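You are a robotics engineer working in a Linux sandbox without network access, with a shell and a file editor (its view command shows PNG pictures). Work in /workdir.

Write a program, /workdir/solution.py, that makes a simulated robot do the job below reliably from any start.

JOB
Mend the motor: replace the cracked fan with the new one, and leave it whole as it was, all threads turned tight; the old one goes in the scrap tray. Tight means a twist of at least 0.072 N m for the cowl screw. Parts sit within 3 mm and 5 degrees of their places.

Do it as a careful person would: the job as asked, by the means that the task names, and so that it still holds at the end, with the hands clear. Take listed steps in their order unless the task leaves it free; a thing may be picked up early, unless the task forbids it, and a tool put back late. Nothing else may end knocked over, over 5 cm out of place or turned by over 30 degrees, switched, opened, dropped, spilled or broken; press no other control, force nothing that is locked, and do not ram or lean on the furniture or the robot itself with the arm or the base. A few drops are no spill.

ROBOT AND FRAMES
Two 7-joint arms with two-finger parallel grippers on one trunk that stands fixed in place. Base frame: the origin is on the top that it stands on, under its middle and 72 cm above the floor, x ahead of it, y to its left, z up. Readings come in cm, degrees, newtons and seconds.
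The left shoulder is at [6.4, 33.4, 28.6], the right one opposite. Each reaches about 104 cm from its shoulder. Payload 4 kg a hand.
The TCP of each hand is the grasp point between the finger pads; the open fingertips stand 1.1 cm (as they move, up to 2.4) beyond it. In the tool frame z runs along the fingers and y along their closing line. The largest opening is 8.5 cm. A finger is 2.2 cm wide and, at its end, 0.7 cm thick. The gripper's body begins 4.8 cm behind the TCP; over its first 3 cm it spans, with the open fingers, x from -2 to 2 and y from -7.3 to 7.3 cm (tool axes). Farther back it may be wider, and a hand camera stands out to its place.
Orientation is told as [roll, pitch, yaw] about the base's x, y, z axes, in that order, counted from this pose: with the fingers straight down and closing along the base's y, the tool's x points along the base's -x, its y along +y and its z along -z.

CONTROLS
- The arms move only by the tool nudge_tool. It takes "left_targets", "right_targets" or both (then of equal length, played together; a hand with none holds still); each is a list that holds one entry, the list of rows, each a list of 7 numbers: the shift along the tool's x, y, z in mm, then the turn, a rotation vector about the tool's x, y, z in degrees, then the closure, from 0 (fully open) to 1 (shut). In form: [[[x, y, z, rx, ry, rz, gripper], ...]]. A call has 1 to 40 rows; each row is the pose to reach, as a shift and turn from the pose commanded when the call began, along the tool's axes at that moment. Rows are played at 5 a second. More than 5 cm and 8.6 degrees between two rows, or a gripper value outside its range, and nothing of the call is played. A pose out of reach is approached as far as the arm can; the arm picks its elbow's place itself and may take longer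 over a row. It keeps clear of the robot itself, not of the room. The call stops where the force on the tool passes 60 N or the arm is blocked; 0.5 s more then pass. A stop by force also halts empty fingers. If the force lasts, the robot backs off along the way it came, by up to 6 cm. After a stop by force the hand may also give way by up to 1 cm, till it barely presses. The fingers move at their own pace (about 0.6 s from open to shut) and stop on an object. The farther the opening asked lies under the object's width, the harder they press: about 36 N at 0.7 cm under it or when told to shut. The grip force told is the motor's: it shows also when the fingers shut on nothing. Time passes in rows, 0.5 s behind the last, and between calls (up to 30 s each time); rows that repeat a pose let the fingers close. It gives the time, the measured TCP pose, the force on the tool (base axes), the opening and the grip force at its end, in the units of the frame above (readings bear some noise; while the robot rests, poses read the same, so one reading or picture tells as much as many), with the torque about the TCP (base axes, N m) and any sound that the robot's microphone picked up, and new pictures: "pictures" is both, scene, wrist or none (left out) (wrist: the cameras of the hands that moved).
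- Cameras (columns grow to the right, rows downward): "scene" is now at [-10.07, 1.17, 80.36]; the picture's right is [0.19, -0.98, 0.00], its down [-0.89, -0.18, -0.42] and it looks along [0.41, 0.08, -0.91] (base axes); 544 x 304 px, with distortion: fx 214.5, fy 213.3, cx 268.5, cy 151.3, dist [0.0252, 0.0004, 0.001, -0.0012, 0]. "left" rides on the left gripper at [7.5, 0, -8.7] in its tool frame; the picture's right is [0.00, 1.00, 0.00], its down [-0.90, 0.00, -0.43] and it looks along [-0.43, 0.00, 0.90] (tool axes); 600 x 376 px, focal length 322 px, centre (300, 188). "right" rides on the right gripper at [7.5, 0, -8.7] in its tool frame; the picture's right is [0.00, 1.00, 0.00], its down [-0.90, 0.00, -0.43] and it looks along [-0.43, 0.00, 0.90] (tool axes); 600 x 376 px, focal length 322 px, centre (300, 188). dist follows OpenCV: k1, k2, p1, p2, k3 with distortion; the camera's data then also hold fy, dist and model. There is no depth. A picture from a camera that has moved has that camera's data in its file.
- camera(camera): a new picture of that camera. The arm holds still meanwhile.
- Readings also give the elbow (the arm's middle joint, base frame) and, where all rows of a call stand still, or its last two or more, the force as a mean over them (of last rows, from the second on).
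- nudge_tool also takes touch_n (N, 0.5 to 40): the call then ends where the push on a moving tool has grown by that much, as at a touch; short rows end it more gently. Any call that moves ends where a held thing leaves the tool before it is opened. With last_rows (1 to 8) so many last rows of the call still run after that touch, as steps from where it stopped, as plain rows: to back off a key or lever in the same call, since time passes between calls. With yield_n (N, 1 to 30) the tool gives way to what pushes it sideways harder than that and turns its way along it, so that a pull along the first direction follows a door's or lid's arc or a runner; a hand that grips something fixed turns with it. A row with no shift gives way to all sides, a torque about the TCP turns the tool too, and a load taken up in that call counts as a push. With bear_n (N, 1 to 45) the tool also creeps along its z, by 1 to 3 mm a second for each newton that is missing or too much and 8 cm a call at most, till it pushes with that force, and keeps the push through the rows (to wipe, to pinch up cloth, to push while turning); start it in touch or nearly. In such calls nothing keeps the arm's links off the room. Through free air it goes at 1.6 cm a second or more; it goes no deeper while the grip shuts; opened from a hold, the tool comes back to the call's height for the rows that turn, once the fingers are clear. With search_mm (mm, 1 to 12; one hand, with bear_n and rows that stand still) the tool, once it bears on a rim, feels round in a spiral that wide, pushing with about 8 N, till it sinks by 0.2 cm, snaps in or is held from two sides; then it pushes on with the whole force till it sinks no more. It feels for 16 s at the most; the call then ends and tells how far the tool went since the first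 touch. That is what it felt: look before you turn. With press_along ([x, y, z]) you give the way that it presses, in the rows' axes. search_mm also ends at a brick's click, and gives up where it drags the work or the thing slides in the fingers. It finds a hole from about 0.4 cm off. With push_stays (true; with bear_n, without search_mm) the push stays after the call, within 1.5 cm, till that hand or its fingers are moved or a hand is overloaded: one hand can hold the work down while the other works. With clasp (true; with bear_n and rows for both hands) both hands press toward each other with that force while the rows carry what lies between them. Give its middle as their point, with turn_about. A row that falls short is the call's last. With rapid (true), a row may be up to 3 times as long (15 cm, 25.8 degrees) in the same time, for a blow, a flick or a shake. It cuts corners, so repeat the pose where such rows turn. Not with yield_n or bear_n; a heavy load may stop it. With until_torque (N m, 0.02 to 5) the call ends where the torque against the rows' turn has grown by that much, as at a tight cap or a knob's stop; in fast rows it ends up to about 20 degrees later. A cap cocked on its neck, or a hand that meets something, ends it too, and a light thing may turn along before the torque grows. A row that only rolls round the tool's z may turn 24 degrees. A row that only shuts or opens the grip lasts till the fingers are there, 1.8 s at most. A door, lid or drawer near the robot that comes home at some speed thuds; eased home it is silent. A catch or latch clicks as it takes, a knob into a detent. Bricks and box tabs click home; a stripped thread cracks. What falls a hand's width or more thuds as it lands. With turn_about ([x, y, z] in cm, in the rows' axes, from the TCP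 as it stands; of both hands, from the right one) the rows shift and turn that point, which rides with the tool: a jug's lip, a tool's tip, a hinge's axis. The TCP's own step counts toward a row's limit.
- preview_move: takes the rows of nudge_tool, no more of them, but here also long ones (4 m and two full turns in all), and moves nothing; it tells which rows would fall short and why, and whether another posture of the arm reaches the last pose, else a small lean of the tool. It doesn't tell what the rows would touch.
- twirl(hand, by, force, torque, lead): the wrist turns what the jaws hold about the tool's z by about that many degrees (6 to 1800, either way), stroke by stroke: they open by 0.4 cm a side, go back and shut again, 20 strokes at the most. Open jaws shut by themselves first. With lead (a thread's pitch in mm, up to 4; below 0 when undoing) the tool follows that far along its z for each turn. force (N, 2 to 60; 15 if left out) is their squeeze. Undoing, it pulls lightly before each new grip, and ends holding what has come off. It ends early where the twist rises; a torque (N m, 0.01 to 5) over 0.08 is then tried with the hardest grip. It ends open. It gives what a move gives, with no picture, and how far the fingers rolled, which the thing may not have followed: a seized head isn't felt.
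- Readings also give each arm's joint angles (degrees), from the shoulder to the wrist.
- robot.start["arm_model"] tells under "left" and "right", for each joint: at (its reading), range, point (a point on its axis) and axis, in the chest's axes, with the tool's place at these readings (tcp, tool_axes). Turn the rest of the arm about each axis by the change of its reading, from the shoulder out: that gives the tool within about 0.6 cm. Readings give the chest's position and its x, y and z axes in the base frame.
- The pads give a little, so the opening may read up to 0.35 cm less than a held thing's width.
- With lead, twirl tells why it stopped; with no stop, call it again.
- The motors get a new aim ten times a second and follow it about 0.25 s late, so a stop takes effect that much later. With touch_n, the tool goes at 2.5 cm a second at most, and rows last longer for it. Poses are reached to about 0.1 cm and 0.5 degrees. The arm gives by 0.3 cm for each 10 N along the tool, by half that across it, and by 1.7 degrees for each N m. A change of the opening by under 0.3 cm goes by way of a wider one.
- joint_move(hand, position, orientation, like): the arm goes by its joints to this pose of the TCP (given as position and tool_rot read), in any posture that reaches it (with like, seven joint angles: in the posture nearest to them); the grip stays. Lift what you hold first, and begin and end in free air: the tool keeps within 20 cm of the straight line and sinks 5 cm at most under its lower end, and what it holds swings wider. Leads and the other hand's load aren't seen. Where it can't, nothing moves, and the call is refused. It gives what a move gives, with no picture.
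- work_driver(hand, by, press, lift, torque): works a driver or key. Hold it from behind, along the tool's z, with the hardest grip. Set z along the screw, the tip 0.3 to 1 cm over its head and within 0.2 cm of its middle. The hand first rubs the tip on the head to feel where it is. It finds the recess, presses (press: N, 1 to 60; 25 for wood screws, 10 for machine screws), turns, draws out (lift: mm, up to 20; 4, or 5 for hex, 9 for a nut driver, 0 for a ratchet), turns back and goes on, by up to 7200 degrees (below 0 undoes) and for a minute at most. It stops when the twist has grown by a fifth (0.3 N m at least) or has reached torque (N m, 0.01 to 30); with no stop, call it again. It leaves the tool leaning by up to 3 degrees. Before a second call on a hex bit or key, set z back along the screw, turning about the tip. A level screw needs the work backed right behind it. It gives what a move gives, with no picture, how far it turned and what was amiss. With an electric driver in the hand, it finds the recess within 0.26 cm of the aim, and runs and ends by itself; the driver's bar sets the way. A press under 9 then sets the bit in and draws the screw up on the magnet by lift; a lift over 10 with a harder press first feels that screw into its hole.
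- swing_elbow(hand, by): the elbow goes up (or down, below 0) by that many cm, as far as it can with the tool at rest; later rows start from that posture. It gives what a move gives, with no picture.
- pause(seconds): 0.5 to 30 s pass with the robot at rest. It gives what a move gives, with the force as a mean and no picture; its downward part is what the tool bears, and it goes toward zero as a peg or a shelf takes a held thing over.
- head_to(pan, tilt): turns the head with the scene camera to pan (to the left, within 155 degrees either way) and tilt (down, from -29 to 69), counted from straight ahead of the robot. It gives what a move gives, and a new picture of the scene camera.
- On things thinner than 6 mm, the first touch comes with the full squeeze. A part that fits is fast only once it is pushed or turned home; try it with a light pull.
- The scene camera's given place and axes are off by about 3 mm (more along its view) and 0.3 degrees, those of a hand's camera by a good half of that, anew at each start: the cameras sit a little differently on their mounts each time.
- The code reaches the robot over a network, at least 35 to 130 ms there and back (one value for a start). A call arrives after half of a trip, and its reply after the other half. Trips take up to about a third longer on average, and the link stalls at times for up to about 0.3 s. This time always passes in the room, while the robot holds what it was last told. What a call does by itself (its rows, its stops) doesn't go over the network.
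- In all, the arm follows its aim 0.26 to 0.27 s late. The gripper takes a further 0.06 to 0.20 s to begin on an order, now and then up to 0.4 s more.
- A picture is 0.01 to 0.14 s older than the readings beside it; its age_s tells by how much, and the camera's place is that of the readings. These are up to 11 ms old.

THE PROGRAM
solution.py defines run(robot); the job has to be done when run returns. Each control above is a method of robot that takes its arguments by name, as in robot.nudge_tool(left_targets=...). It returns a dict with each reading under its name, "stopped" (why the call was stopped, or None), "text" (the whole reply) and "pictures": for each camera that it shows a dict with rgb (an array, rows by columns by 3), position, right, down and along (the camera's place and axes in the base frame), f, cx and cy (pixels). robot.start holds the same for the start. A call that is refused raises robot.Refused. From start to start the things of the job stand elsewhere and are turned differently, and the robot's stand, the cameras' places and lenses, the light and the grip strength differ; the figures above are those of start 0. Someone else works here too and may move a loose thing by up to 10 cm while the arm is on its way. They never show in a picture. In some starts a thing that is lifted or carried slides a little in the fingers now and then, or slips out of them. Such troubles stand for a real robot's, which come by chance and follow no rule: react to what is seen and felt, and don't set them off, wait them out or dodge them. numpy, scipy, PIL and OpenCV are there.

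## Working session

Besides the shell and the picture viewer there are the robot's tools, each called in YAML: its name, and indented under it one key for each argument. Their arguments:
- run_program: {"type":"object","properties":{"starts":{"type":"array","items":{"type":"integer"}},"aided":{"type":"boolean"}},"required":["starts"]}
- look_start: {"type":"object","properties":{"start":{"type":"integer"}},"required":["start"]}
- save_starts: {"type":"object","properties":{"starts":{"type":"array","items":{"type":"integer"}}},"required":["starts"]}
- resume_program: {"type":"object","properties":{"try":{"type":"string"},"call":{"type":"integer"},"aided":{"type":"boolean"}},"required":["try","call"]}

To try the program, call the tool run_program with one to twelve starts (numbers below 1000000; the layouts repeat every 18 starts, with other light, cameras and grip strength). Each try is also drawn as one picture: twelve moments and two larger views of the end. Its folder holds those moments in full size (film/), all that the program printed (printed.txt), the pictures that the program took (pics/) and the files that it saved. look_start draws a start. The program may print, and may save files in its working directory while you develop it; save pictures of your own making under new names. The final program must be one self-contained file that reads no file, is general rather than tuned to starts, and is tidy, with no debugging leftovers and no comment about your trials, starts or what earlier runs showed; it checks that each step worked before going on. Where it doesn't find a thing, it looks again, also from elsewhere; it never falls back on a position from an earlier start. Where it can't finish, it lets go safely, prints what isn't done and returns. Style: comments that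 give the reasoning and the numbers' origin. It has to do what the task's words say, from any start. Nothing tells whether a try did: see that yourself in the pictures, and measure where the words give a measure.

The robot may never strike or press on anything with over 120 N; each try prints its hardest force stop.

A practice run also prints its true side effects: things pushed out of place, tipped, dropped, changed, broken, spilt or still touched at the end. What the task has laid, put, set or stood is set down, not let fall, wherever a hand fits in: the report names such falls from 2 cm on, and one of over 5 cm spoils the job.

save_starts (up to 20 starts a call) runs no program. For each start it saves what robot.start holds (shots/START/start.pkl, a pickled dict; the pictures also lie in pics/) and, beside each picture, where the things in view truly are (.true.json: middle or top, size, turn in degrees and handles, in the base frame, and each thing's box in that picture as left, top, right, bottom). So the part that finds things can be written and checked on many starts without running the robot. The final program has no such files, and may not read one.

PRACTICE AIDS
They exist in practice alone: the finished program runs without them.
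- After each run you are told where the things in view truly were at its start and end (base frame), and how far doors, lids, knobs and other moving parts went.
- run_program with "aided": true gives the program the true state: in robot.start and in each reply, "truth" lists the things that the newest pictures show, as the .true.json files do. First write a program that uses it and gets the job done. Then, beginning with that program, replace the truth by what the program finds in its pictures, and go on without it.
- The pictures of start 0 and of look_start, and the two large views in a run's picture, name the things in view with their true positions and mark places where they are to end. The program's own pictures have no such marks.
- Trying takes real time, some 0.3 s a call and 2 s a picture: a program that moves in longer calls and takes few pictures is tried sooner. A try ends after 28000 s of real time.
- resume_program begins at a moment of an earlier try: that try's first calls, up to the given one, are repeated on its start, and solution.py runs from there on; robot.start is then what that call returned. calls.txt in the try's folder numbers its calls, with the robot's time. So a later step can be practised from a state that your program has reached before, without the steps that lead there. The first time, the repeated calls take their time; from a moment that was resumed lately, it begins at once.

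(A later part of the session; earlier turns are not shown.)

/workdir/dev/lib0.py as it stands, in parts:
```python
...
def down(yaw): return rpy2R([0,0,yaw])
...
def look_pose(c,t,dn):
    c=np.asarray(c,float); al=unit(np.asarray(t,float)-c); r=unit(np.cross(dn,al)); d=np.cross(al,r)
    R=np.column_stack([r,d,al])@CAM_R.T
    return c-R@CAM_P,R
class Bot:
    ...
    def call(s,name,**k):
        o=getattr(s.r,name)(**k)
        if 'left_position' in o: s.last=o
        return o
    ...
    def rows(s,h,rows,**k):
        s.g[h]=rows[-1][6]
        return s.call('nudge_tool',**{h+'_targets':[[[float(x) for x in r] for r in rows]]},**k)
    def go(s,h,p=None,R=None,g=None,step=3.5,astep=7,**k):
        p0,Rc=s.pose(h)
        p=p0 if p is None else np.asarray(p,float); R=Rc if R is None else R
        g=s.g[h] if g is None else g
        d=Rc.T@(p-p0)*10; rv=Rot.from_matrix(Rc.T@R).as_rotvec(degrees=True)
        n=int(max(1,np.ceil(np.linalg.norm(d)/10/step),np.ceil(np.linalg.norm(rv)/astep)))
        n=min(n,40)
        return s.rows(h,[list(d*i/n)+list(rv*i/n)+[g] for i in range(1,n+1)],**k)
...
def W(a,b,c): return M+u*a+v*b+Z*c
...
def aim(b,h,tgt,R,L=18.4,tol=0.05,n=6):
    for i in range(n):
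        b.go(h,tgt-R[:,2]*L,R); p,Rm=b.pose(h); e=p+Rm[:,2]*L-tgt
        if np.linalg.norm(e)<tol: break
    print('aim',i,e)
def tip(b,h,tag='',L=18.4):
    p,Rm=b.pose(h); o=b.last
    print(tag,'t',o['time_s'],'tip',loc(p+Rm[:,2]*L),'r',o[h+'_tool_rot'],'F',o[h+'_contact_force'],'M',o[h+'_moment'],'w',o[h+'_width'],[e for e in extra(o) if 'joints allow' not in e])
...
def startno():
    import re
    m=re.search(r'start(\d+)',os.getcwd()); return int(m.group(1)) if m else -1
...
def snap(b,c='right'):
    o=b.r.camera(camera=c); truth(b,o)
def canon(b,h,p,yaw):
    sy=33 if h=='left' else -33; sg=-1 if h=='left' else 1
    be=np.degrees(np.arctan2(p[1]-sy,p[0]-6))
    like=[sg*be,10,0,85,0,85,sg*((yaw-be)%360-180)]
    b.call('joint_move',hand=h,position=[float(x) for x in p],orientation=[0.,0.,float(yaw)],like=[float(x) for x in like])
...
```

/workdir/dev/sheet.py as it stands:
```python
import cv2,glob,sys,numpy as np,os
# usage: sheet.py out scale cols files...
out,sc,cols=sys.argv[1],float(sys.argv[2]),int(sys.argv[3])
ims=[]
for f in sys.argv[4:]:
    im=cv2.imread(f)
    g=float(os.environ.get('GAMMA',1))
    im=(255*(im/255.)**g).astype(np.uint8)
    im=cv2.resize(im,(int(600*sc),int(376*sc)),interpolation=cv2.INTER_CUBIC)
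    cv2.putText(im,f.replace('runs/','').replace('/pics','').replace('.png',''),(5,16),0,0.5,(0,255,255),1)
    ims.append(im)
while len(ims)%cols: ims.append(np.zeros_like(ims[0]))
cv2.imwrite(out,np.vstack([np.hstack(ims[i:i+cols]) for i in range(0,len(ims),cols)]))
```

```bash
cd /workdir; cat runs/015_start0/printed.txt | cut -c1-300 | head -12; ls runs/015_start0/pics/*.png; tail -n 3 runs/015_start0/calls.txt; GAMMA=0.7 python3 dev/sheet.py v/a.png 0.8 3 runs/015_start0/pics/*.png
```

```text
    [('new fan', [0.0, 0.0, 14.0], 45.0, 0), ('fan cowl', [-27.9, 0.1, 2.3], 45.0, 0), ('cowl screw', [-22.1, 0.1, 0.7], -163.0, 0), ('cracked fan', [-17.9, 17.7, 1.5], 51.0, 0)]
aim 1 [-0.01 -0.01 -0.04]
aim 2 [0.07 0.04 0.05]
 t 175.8 p [17.76, -7.61, 6.03] r [0.1, 0.0, 135.3] F [0.0, -0.1, 0.2] M [-0.01, 0.01, 0.01] w 2.8 gf 35.9 q [66.1, 36.2, -10.7, 109.7, 10.8, 35.1, -39.0] stop None
aim 0 [ 0.    0.   -0.03]
    [('new fan', [0.0, 0.0, 14.0], 45.0, 0), ('fan cowl', [0.0, 0.0, 18.8], 45.0, 0), ('cowl screw', [-5.9, -0.1, 16.6], 135.0, 0), ('cowl screw', [5.7, -0.1, 16.6], -163.0, 0), ('cracked fan', [-17.9, 17.7, 1.5], 51.0, 0)]
    [('new fan', [0.0, 0.0, 14.0], 45.0, 0), ('fan cowl', [0.0, 0.0, 18.8], 45.0, 0), ('cowl screw', [-5.9, -0.1, 16.6], 135.0, 0), ('cowl screw', [5.7, -0.1, 16.6], -163.0, 0), ('cracked fan', [-17.9, 17.7, 1.5], 51.0, 0)]
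down t 193.7 tip [-0.02 -0.08 18.55] r [-0.4, 0.1, 135.1] F [-0.2, 0.3, 0.1] M [-0.01, 0.0, 0.03] w 2.8 ["stopped in row 36 (left hand): the force on the tool changed by as much as was asked; the commanded pose now lies on the row's line, as far along as the tool got"]
    [('new fan', [0.0, 0.0, 14.0], 45.0, 0), ('fan cowl', [0.0, 0.0, 14.8], 44.0, 1), ('cowl screw', [-5.8, 0.0, 13.0], 137.0, 0), ('cowl screw', [5.8, -0.0, 13.0], 166.0, 0), ('cracked fan', [-17.9, 17.7, 1.5], 51.0, 0)]
    [('new fan', [0.0, 0.0, 14.0], 45.0, 0), ('fan cowl', [0.0, 0.0, 14.7], 45.0, 0), ('cowl screw', [-5.8, 0.0, 13.0], 137.0, 0), ('cowl screw', [5.8, -0.0, 13.0], 166.0, 0), ('cracked fan', [-17.9, 17.7, 1.5], 51.0, 0)]
    [('new fan', [0.0, 0.0, 14.0], 45.0, 0), ('fan cowl', [0.0, 0.0, 14.7], 45.0, 0), ('cowl screw', [-5.8, 0.0, 13.0], 137.0, 0), ('cowl screw', [5.8, -0.0, 13.0], 166.0, 0), ('cracked fan', [-17.9, 17.7, 1.5], 51.0, 0)]
aim 1 [-0.01  0.05 -0.06]
runs/015_start0/pics/145_left.png
runs/015_start0/pics/148_left.png
runs/015_start0/pics/160_left.png
runs/015_start0/pics/164_right.png
runs/015_start0/pics/166_right.png
runs/015_start0/pics/170_right.png
runs/015_start0/pics/171_left.png
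runs/015_start0/pics/180_left.png
runs/015_start0/pics/185_left.png
runs/015_start0/pics/186_right.png
runs/015_start0/pics/192_right.png
runs/015_start0/pics/195_right.png
runs/015_start0/pics/198_right.png
runs/015_start0/pics/200_right.png
runs/015_start0/pics/201_left.png
166 221.9 s nudge_tool
167 222.0 s camera
168 222.1 s camera
```

View /workdir/v/a.png

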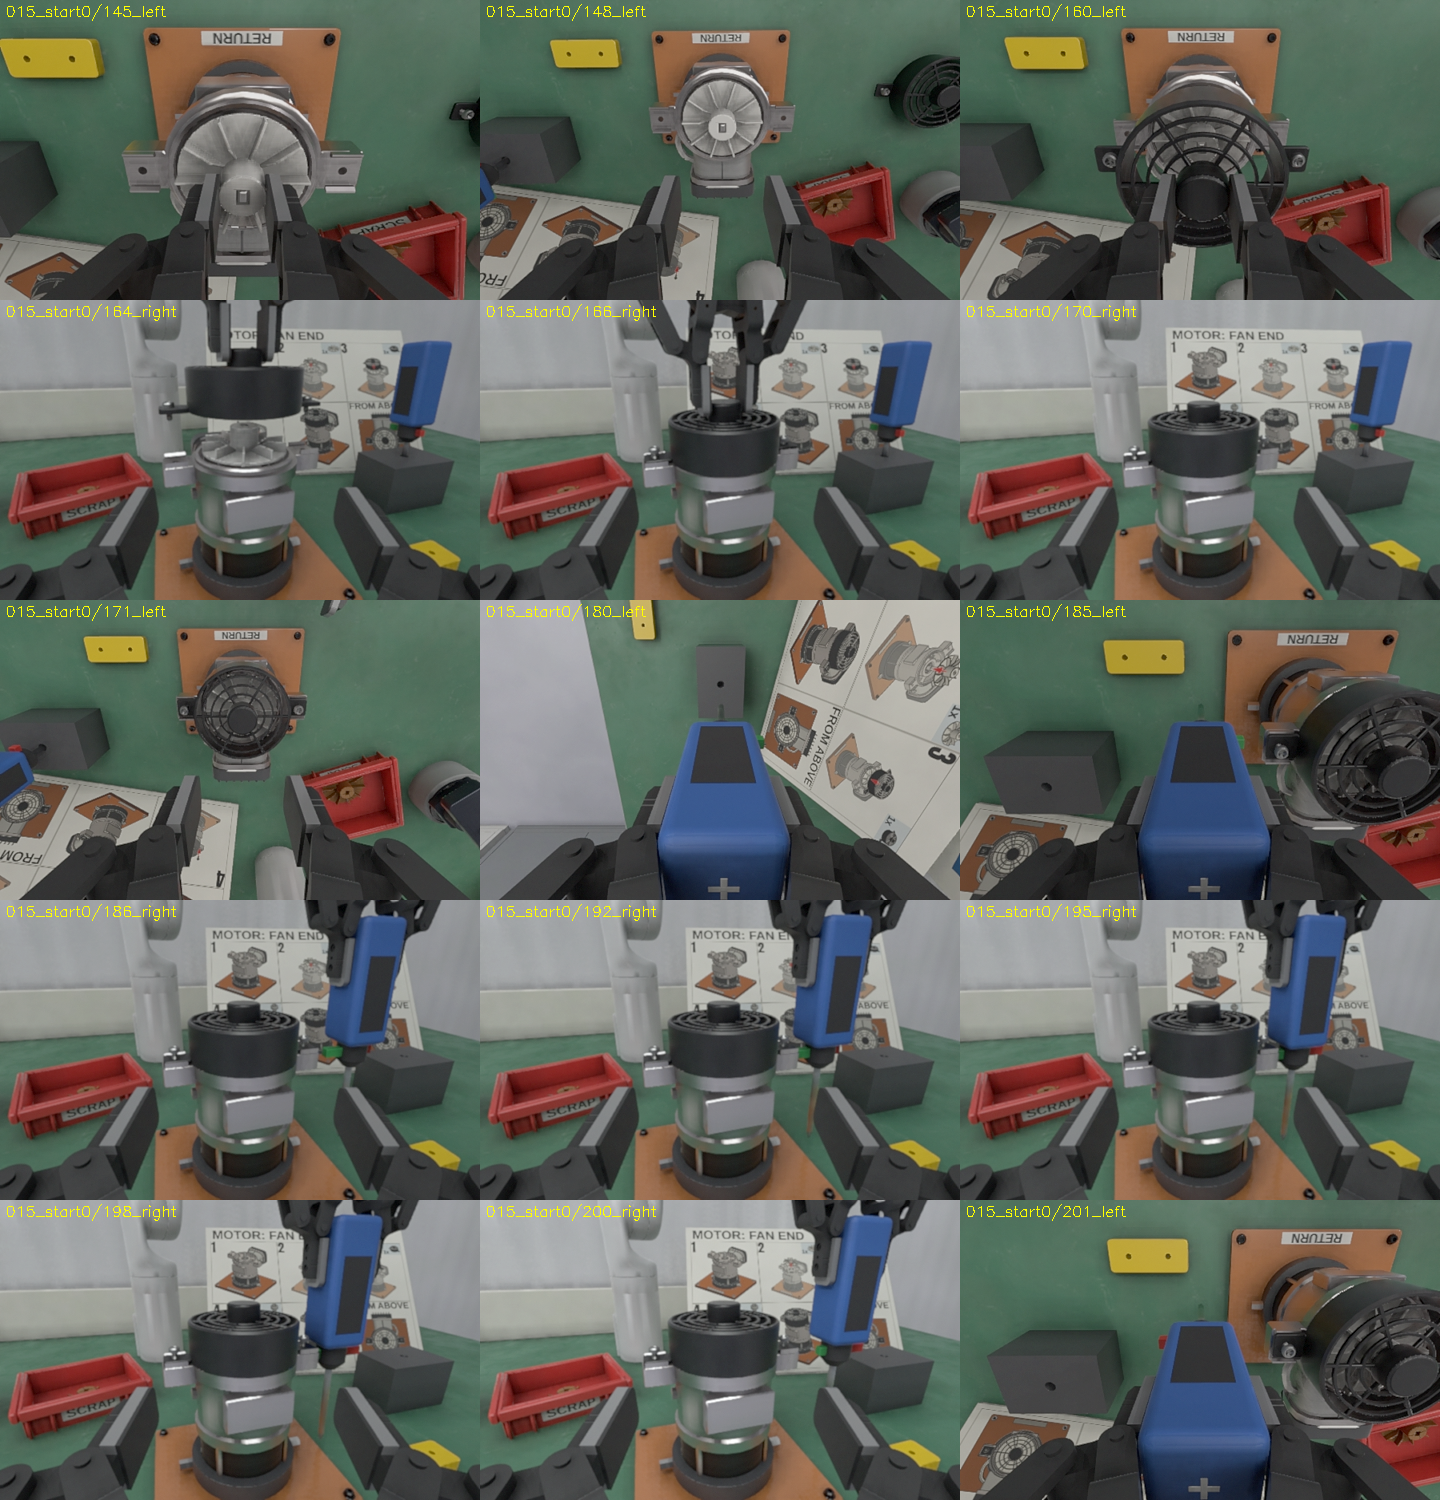

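```bash
cd /workdir; cat dev/lib0.py > solution.py; cat >> solution.py <<'E'
def run(robot):
    b=Bot(robot); h='left'; R=down(135); b.g[h]=1
    b.go(h,W(12,0,37),R)
    for x in (5.8,-5.8):
        b.go(h,W(x,0,37),R); b.r.camera(camera=h)
        aim(b,h,W(x,0,14.3),R); tip(b,h); b.r.camera(camera=h)
        for k in range(8):
            b.rows(h,[[0,0,0,0,0,0,1]]*6,bear_n=12); tip(b,h,'bear')
        snap(b)
        b.rows(h,[[0,0,0,0,0,0,1]]*4,bear_n=1); tip(b,h,'ease')
        b.rows(h,[[0,0,-i*2,0,0,0,1] for i in range(1,6)]+[[0,0,-50,0,0,0,1]]); snap(b,h)
    b.go(h,W(12,0,37),R)
    R=down(45)
    b.go(h,W(27,7.1,37),R); aim(b,h,W(27,7.1,8),R); b.r.camera(camera=h)
    b.go(h,W(27,7.1,19.0),R,touch_n=5); tip(b,h,'put'); b.rows(h,[[0]*7]*2); b.go(h,W(27,7.1,35),R); snap(b,h)
E
```

```text
(no output)
```

resume_program:
  try: "015_start0"
  call: 168
  aided: true

```text
start 0: the program ran to its end; ended at 284 s after 47 calls; force stops 3, the hardest at 60 N; side effects: none; picture: runs/016_start0/film.png
truly, at the start (base frame, cm): new fan middle [25.9, 0.1, 1.1], turned -24.0 degrees; fan cowl middle [37.5, 12.0, 14.7], turned 45.0 degrees; cowl screw middle [33.4, 7.9, 12.5], turned 45.0 degrees; cowl screw middle [41.6, 16.1, 12.5], turned 45.0 degrees; cracked fan middle [37.5, 12.0, 14.0], turned 45.0 degrees; scrap tray top [10.1, 13.0, 0.4], turned -26.0 degrees; electric cross screwdriver middle [51.5, 36.2, 15.9], turned 45.0 degrees; way bar (green end pushed in: it drives in; red: o middle [51.2, 36.5, 10.8], slid to -0.5 (shut -0.5, open 0.5); leaflet middle [34.4, 47.5, 13.3], turned 34.0 degrees
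truly, at the end (base frame, cm): new fan middle [37.5, 12.0, 14.0], turned 45.0 degrees; fan cowl middle [37.5, 12.0, 14.7], turned 45.0 degrees; cowl screw middle [33.4, 7.9, 12.5], turned 34.0 degrees; cowl screw middle [41.6, 16.1, 12.5], turned 85.0 degrees; cracked fan middle [12.3, 11.9, 1.5], turned 51.0 degrees; scrap tray top [10.3, 12.9, 0.4], turned -26.0 degrees; electric cross screwdriver middle [51.5, 35.9, 15.9], turned 45.0 degrees; way bar (green end pushed in: it drives in; red: o middle [51.9, 35.6, 10.9], slid to 0.5 (shut -0.5, open 0.5); electric cross screwdriver shaft middle [51.6, 36.0, 5.5], turned to -255.4 degrees (shut 0.0, open 360.0); leaflet middle [34.4, 47.5, 13.3], turned 34.0 degrees; scrap tray middle [10.3, 12.9, 2.0], turned 64.0 degrees
truly, parts that move: way bar (green end pushed in: it drives in; red: o slides from -5 (shut) to 5 (open) mm: -5 at the start, -5 to 5 on the way, 5 at the end; electric cross screwdriver shaft turns from 0 (shut) to 360 (open) degrees: 6730.4 at the start, -255.4 to 6730.4 on the way, -255.4 at the end
], 51.0, 0)]
aim 4 [-0.03  0.04  0.01]
 t 251.5 tip [-5.79  0.05 14.31] r [0.1, 0.1, 135.1] F [-0.3, 0.0, -2.8] M [0.0, 0.01, 0.0] w 4.4 ['stops so far: 2, the hardest at 60 N']
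bear t 253.5 tip [-5.7  -0.37 13.5 ] r [-0.1, 0.8, 135.1] F [1.2, -0.3, 4.9] M [-0.09, -0.25, 0.02] w 4.4 ['stops so far: 2, the hardest at 60 N']
bear t 255.3 tip [-5.71 -0.37 13.34] r [-0.1, 0.7, 135.1] F [0.4, -0.8, 8.1] M [-0.01, -0.15, 0.01] w 4.4 ['stops so far: 2, the hardest at 60 N']
bear t 257.1 tip [-5.68 -0.38 13.18] r [-0.2, 0.8, 135.1] F [0.4, -0.6, 7.6] M [-0.04, -0.22, -0.01] w 4.4 ['stops so far: 2, the hardest at 60 N']
bear t 259.0 tip [-5.7  -0.38 13.14] r [-0.1, 0.8, 135.2] F [1.6, -1.3, 1.3] M [-0.42, -0.31, -0.04] w 4.4 ['stops so far: 2, the hardest at 60 N']
bear t 260.8 tip [-5.75 -0.39 13.12] r [0.0, 0.7, 135.4] F [1.7, -0.8, 9.1] M [0.08, -0.2, 0.02] w 4.43 ['stops so far: 2, the hardest at 60 N']
bear t 262.6 tip [-5.75 -0.38 13.13] r [0.0, 0.8, 135.7] F [0.8, 1.0, 5.9] M [-0.58, -0.71, -0.05] w 4.43 ['stops so far: 2, the hardest at 60 N']
bear t 264.4 tip [-5.78 -0.36 13.03] r [0.0, 0.8, 135.1] F [1.1, -0.4, 9.0] M [-0.03, -0.05, 0.03] w 4.43 ['stops so far: 2, the hardest at 60 N']
bear t 266.3 tip [-5.77 -0.35 13.09] r [0.0, 0.9, 135.8] F [-0.2, -0.6, -0.1] M [-0.03, -0.05, 0.02] w 4.45 ['stops so far: 3, the hardest at 60 N', 'stopped in row 6 (left hand): the force on the tool passed its limit at 60 N (the readings are from after the stop); the commanded pose is now the measured one']
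    [('new fan', [0.0, 0.0, 14.0], 45.0, 0), ('fan cowl', [0.0, 0.0, 14.7], 45.0, 0), ('cowl screw', [-5.8, 0.0, 12.5], 34.0, 0), ('cowl screw', [5.8, -0.0, 12.5], 85.0, 0), ('cracked fan', [-17.9, 17.7, 1.5], 51.0, 0)]
ease t 267.8 tip [-5.79 -0.37 13.09] r [0.0, 0.9, 135.8] F [-0.5, -0.5, -2.6] M [-0.03, 0.02, 0.0] w 4.45 ['stops so far: 3, the hardest at 60 N']
    [('new fan', [0.0, 0.0, 14.0], 45.0, 0), ('fan cowl', [0.0, 0.0, 14.7], 45.0, 0), ('cowl screw', [-5.8, 0.0, 12.5], 34.0, 0), ('cowl screw', [5.8, -0.0, 12.5], 85.0, 0), ('cracked fan', [-17.9, 17.7, 1.5], 51.0, 0)]
aim 0 [-0.04 -0.    0.01]
put t 280.1 tip [26.64  6.99  0.72] r [-0.1, 0.9, 44.8] F [-2.5, -0.7, -0.5] M [-0.24, 0.35, -0.01] w 4.46 ['stops so far: 3, the hardest at 60 N']
    [('new fan', [0.0, 0.0, 14.0], 45.0, 0), ('fan cowl', [0.0, 0.0, 14.7], 45.0, 0), ('cowl screw', [-5.8, 0.0, 12.5], 34.0, 0), ('cowl screw', [5.8, -0.0, 12.5], 85.0, 0), ('cracked fan', [-17.9, 17.7, 1.5], 51.0, 0)]
```

```bash
cd /workdir; cat runs/016_start0/printed.txt | cut -c1-330 | head -16; tail -n 50 runs/016_start0/calls.txt | tr '\n' ';'; GAMMA=0.7 python3 dev/sheet.py v/a.png 0.8 3 runs/016_start0/pics/*.png
```

```text
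aim 2 [-0.   -0.03  0.01]
 t 227.7 tip [ 5.78 -0.02 14.31] r [-0.2, 0.1, 135.2] F [-0.6, 0.2, -3.1] M [-0.01, 0.01, -0.01] w 4.36 []
bear t 229.6 tip [ 5.72  0.05 13.54] r [0.0, -0.1, 135.2] F [-2.0, 0.6, 7.2] M [0.07, 0.31, 0.0] w 4.36 []
bear t 231.4 tip [ 5.74  0.01 13.35] r [0.0, 0.0, 135.2] F [-1.7, 0.7, 8.0] M [0.03, 0.44, 0.04] w 4.36 []
bear t 233.2 tip [ 5.72  0.04 13.17] r [0.0, -0.1, 135.2] F [-2.0, 0.3, 6.8] M [0.08, 0.26, 0.0] w 4.36 []
bear t 235.0 tip [ 5.76 -0.06 13.12] r [-0.1, 0.1, 135.3] F [-1.4, -0.5, 7.4] M [0.04, 0.15, 0.3] w 4.36 []
bear t 236.2 tip [ 5.78 -0.11 13.21] r [0.0, 0.4, 135.9] F [0.8, 0.0, -1.8] M [-0.03, -0.02, 0.0] w 4.36 ['stops so far: 1, the hardest at 60 N', 'stopped in row 3 (left hand): the force on the tool passed its limit at 60 N (the readings are from after the stop); the commanded pose is now the measured one']
bear t 238.4 tip [ 5.84 -0.18 13.2 ] r [0.0, 0.5, 136.7] F [-0.1, -0.3, -2.7] M [-0.07, 0.0, 0.02] w 4.4 ['stops so far: 2, the hardest at 60 N', 'stopped in row 6 (left hand): the force on the tool passed its limit at 60 N (the readings are from after the stop); the commanded pose is now the measured one']
bear t 240.2 tip [ 5.97 -0.3  13.19] r [-0.2, 0.6, 137.0] F [-0.9, 0.5, 14.4] M [-0.25, 0.77, 0.09] w 4.4 ['stops so far: 2, the hardest at 60 N']
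bear t 242.0 tip [ 5.95 -0.41 13.18] r [-0.2, 1.1, 136.8] F [-0.1, -0.8, 5.1] M [-0.15, -0.17, 0.05] w 4.4 ['stops so far: 2, the hardest at 60 N']
    [('new fan', [0.0, 0.0, 14.0], 45.0, 0), ('fan cowl', [0.0, 0.0, 14.7], 45.0, 0), ('cowl screw', [-5.8, 0.0, 13.0], 138.0, 0), ('cowl screw', [5.8, -0.0, 12.5], 87.0, 0), ('cracked fan', [-17.9, 17.7, 1.5], 51.0, 0)]
ease t 243.6 tip [ 5.95 -0.39 13.18] r [-0.3, 0.9, 136.7] F [1.8, -0.7, -3.9] M [-0.07, -0.36, 0.02] w 4.4 ['stops so far: 2, the hardest at 60 N']
    [('new fan', [0.0, 0.0, 14.0], 45.0, 0), ('fan cowl', [0.0, 0.0, 14.7], 45.0, 0), ('cowl screw', [-5.8, 0.0, 13.0], 138.0, 0), ('cowl screw', [5.8, -0.0, 12.5], 85.0, 0), ('cracked fan', [-17.9, 17.7, 1.5], 51.0, 0)]
aim 4 [-0.03  0.04  0.01]
 t 251.5 tip [-5.79  0.05 14.31] r [0.1, 0.1, 135.1] F [-0.3, 0.0, -2.8] M [0.0, 0.01, 0.0] w 4.4 ['stops so far: 2, the hardest at 60 N']
bear t 253.5 tip [-5.7  -0.37 13.5 ] r [-0.1, 0.8, 135.1] F [1.2, -0.3, 4.9] M [-0.09, -0.25, 0.02] w 4.4 ['stops so far: 2, the hardest at 60 N']
166 222.0 s nudge_tool;167 222.1 s camera;168 222.2 s camera;169 223.9 s nudge_tool;170 224.9 s nudge_tool;171 225.0 s camera;172 226.0 s nudge_tool;173 226.8 s nudge_tool;174 227.7 s nudge_tool;175 227.8 s camera;176 229.6 s nudge_tool;177 231.4 s nudge_tool;178 233.2 s nudge_tool;179 235.0 s nudge_tool;180 236.2 s nudge_tool;181 238.4 s nudge_tool;182 240.2 s nudge_tool;183 242.0 s nudge_tool;184 242.1 s camera;185 243.6 s nudge_tool;186 245.4 s nudge_tool;187 245.5 s camera;188 246.9 s nudge_tool;189 247.0 s camera;190 248.2 s nudge_tool;191 249.1 s nudge_tool;192 249.9 s nudge_tool;193 250.7 s nudge_tool;194 251.5 s nudge_tool;195 251.6 s camera;196 253.5 s nudge_tool;197 255.3 s nudge_tool;198 257.1 s nudge_tool;199 259.0 s nudge_tool;200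 260.8 s nudge_tool;201 262.6 s nudge_tool;202 264.4 s nudge_tool;203 266.3 s nudge_tool;204 266.4 s camera;205 267.8 s nudge_tool;206 269.6 s nudge_tool;207 269.7 s camera;208 271.7 s nudge_tool;209 274.9 s nudge_tool;210 276.4 s nudge_tool;211 276.5 s camera;212 280.1 s nudge_tool;213 281.9 s nudge_tool;214 283.5 s nudge_tool;215 283.6 s camera;
```

View /workdir/v/a.png

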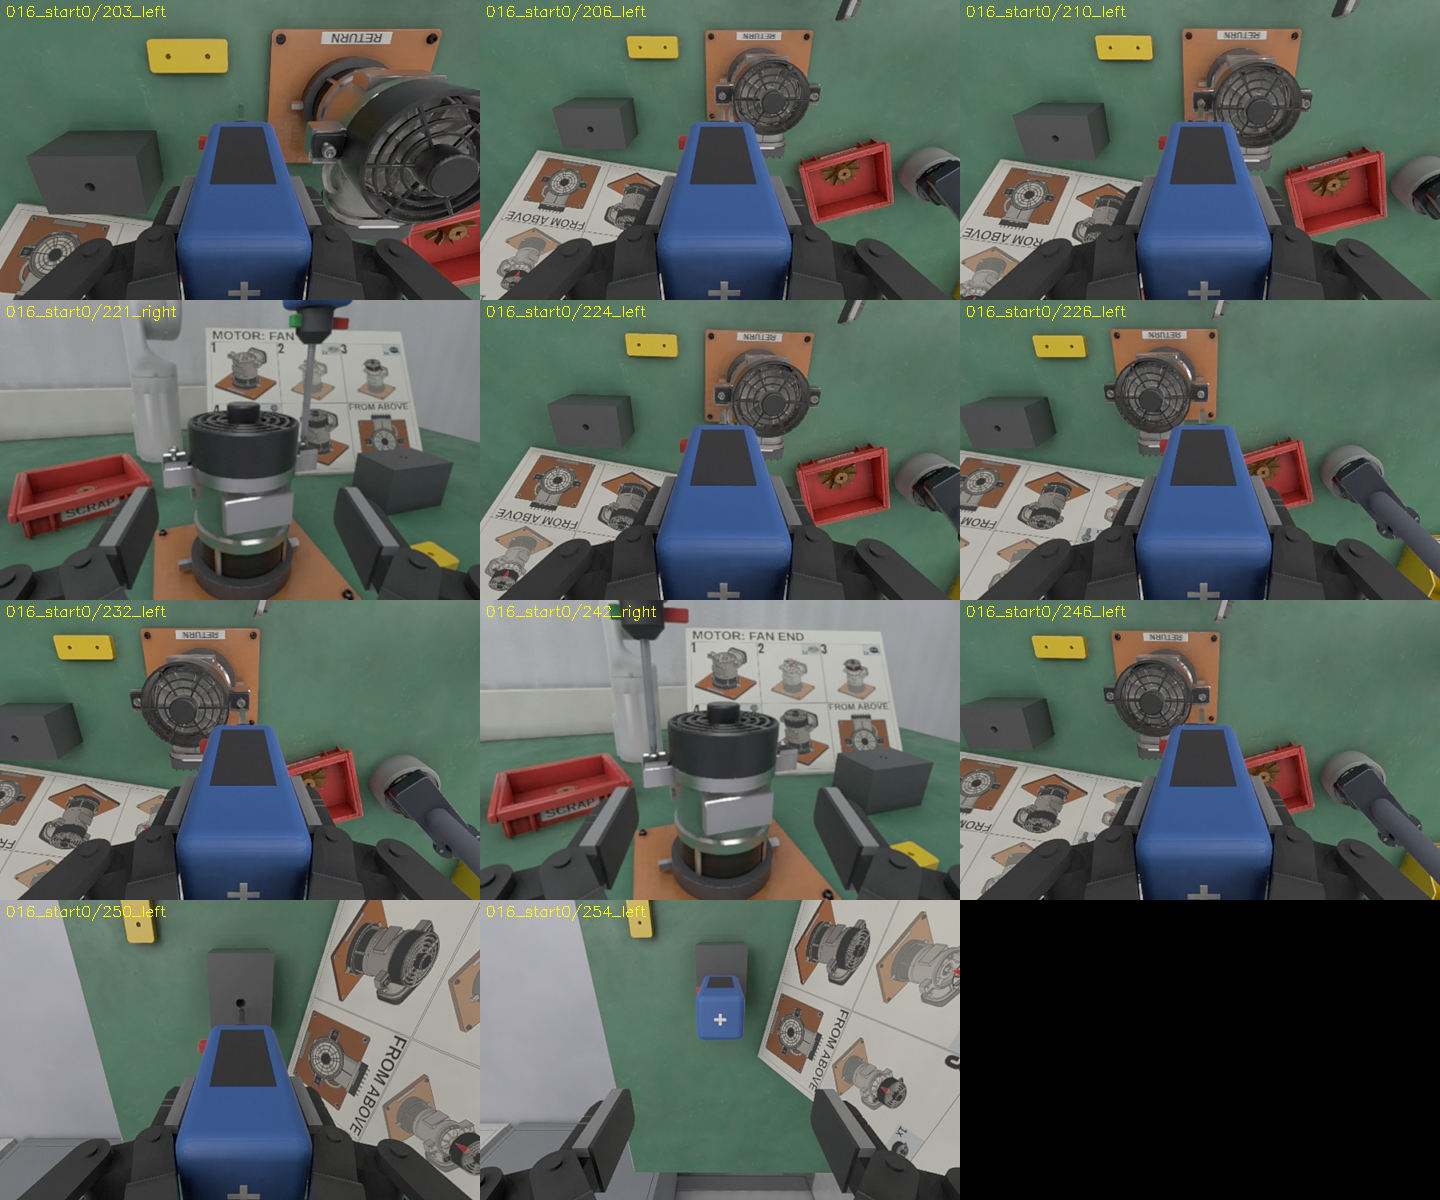

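```bash
cd /workdir; cat dev/lib0.py > solution.py; cat >> solution.py <<'E'
def yaws(b,h):
    o=b.r.camera(camera='right')
    print('   screws',[(t['centre'][2],t.get('yaw')) for t in o.get('truth',[]) if t['name']=='cowl screw'])
def run(robot):
    k=(startno()//18)%8
    b=Bot(robot); h='left'
    b.go('right',[30,-30,40])
    canon(b,h,W(20,0,40),45); R=down(45)
    b.go(h,W(27,7.1,32),R,g=0); aim(b,h,W(27,7.1,25),R,L=0,n=2); aim(b,h,W(27,7.1,19.4),R,L=0,n=3)
    b.rows(h,[[0]*6+[1]]*2); b.go(h,W(27,7.1,37),R)
    p,Rr=look_pose(W(4,-20,20),W(2,0,13),-Z)
    b.go('right',p,Rr); b.go('right',p,Rr)
    R=down(135)
    b.go(h,W(5.8,0,37),R); aim(b,h,W(5.8,0,13.8),R)
    b.rows(h,[[0,0,0,0,0,0,1]]*30,bear_n=12); tip(b,h,'undo')
    b.rows(h,[[0,0,0,0,0,0,1]]*4,bear_n=1)
    b.rows(h,[[0,0,-i*2,0,0,0,1] for i in range(1,6)]+[[0,0,-50,0,0,0,1]])
    b.go(h,W(12,0,37),R); aim(b,h,W(10.6,0,20.4),R,L=0,n=2)
    b.go(h,W(9.0,0,20.4),R,step=0.15); tip(b,h,'flip',L=0)
    b.go(h,W(12,0,20.4),R); b.go(h,W(12,0,37),R); b.go(h,W(5.8,0,37),R); aim(b,h,W(5.8,0,14.3),R); yaws(b,h)
    if k<6:
        ut,bn=[(0.1,12),(0.2,12),(0.15,10.5),(0.15,16),(0.25,20),(0.15,12)][k]
        b.rows(h,[[0,0,0,0,0,0,1]]*4,bear_n=6); tip(b,h,'set')
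        for j in range(2):
            b.rows(h,[[0,0,0,0,0,0.03*i if k!=5 else 0.2*i,1] for i in range(1,41)],bear_n=bn,until_torque=ut); tip(b,h,'drive')
            if b.last['stopped']: break
        b.rows(h,[[0,0,0,0,0,0,1]]*4,bear_n=1); tip(b,h,'ease')
    else:
        b.call('work_driver',hand=h,by=3600,press=12,lift=4,**({} if k==6 else {'torque':0.15})); tip(b,h,'work')
    yaws(b,h)
    b.rows(h,[[0,0,-i*2,0,0,0,1] for i in range(1,6)]+[[0,0,-50,0,0,0,1]])
E
```

```text
(no output)
```

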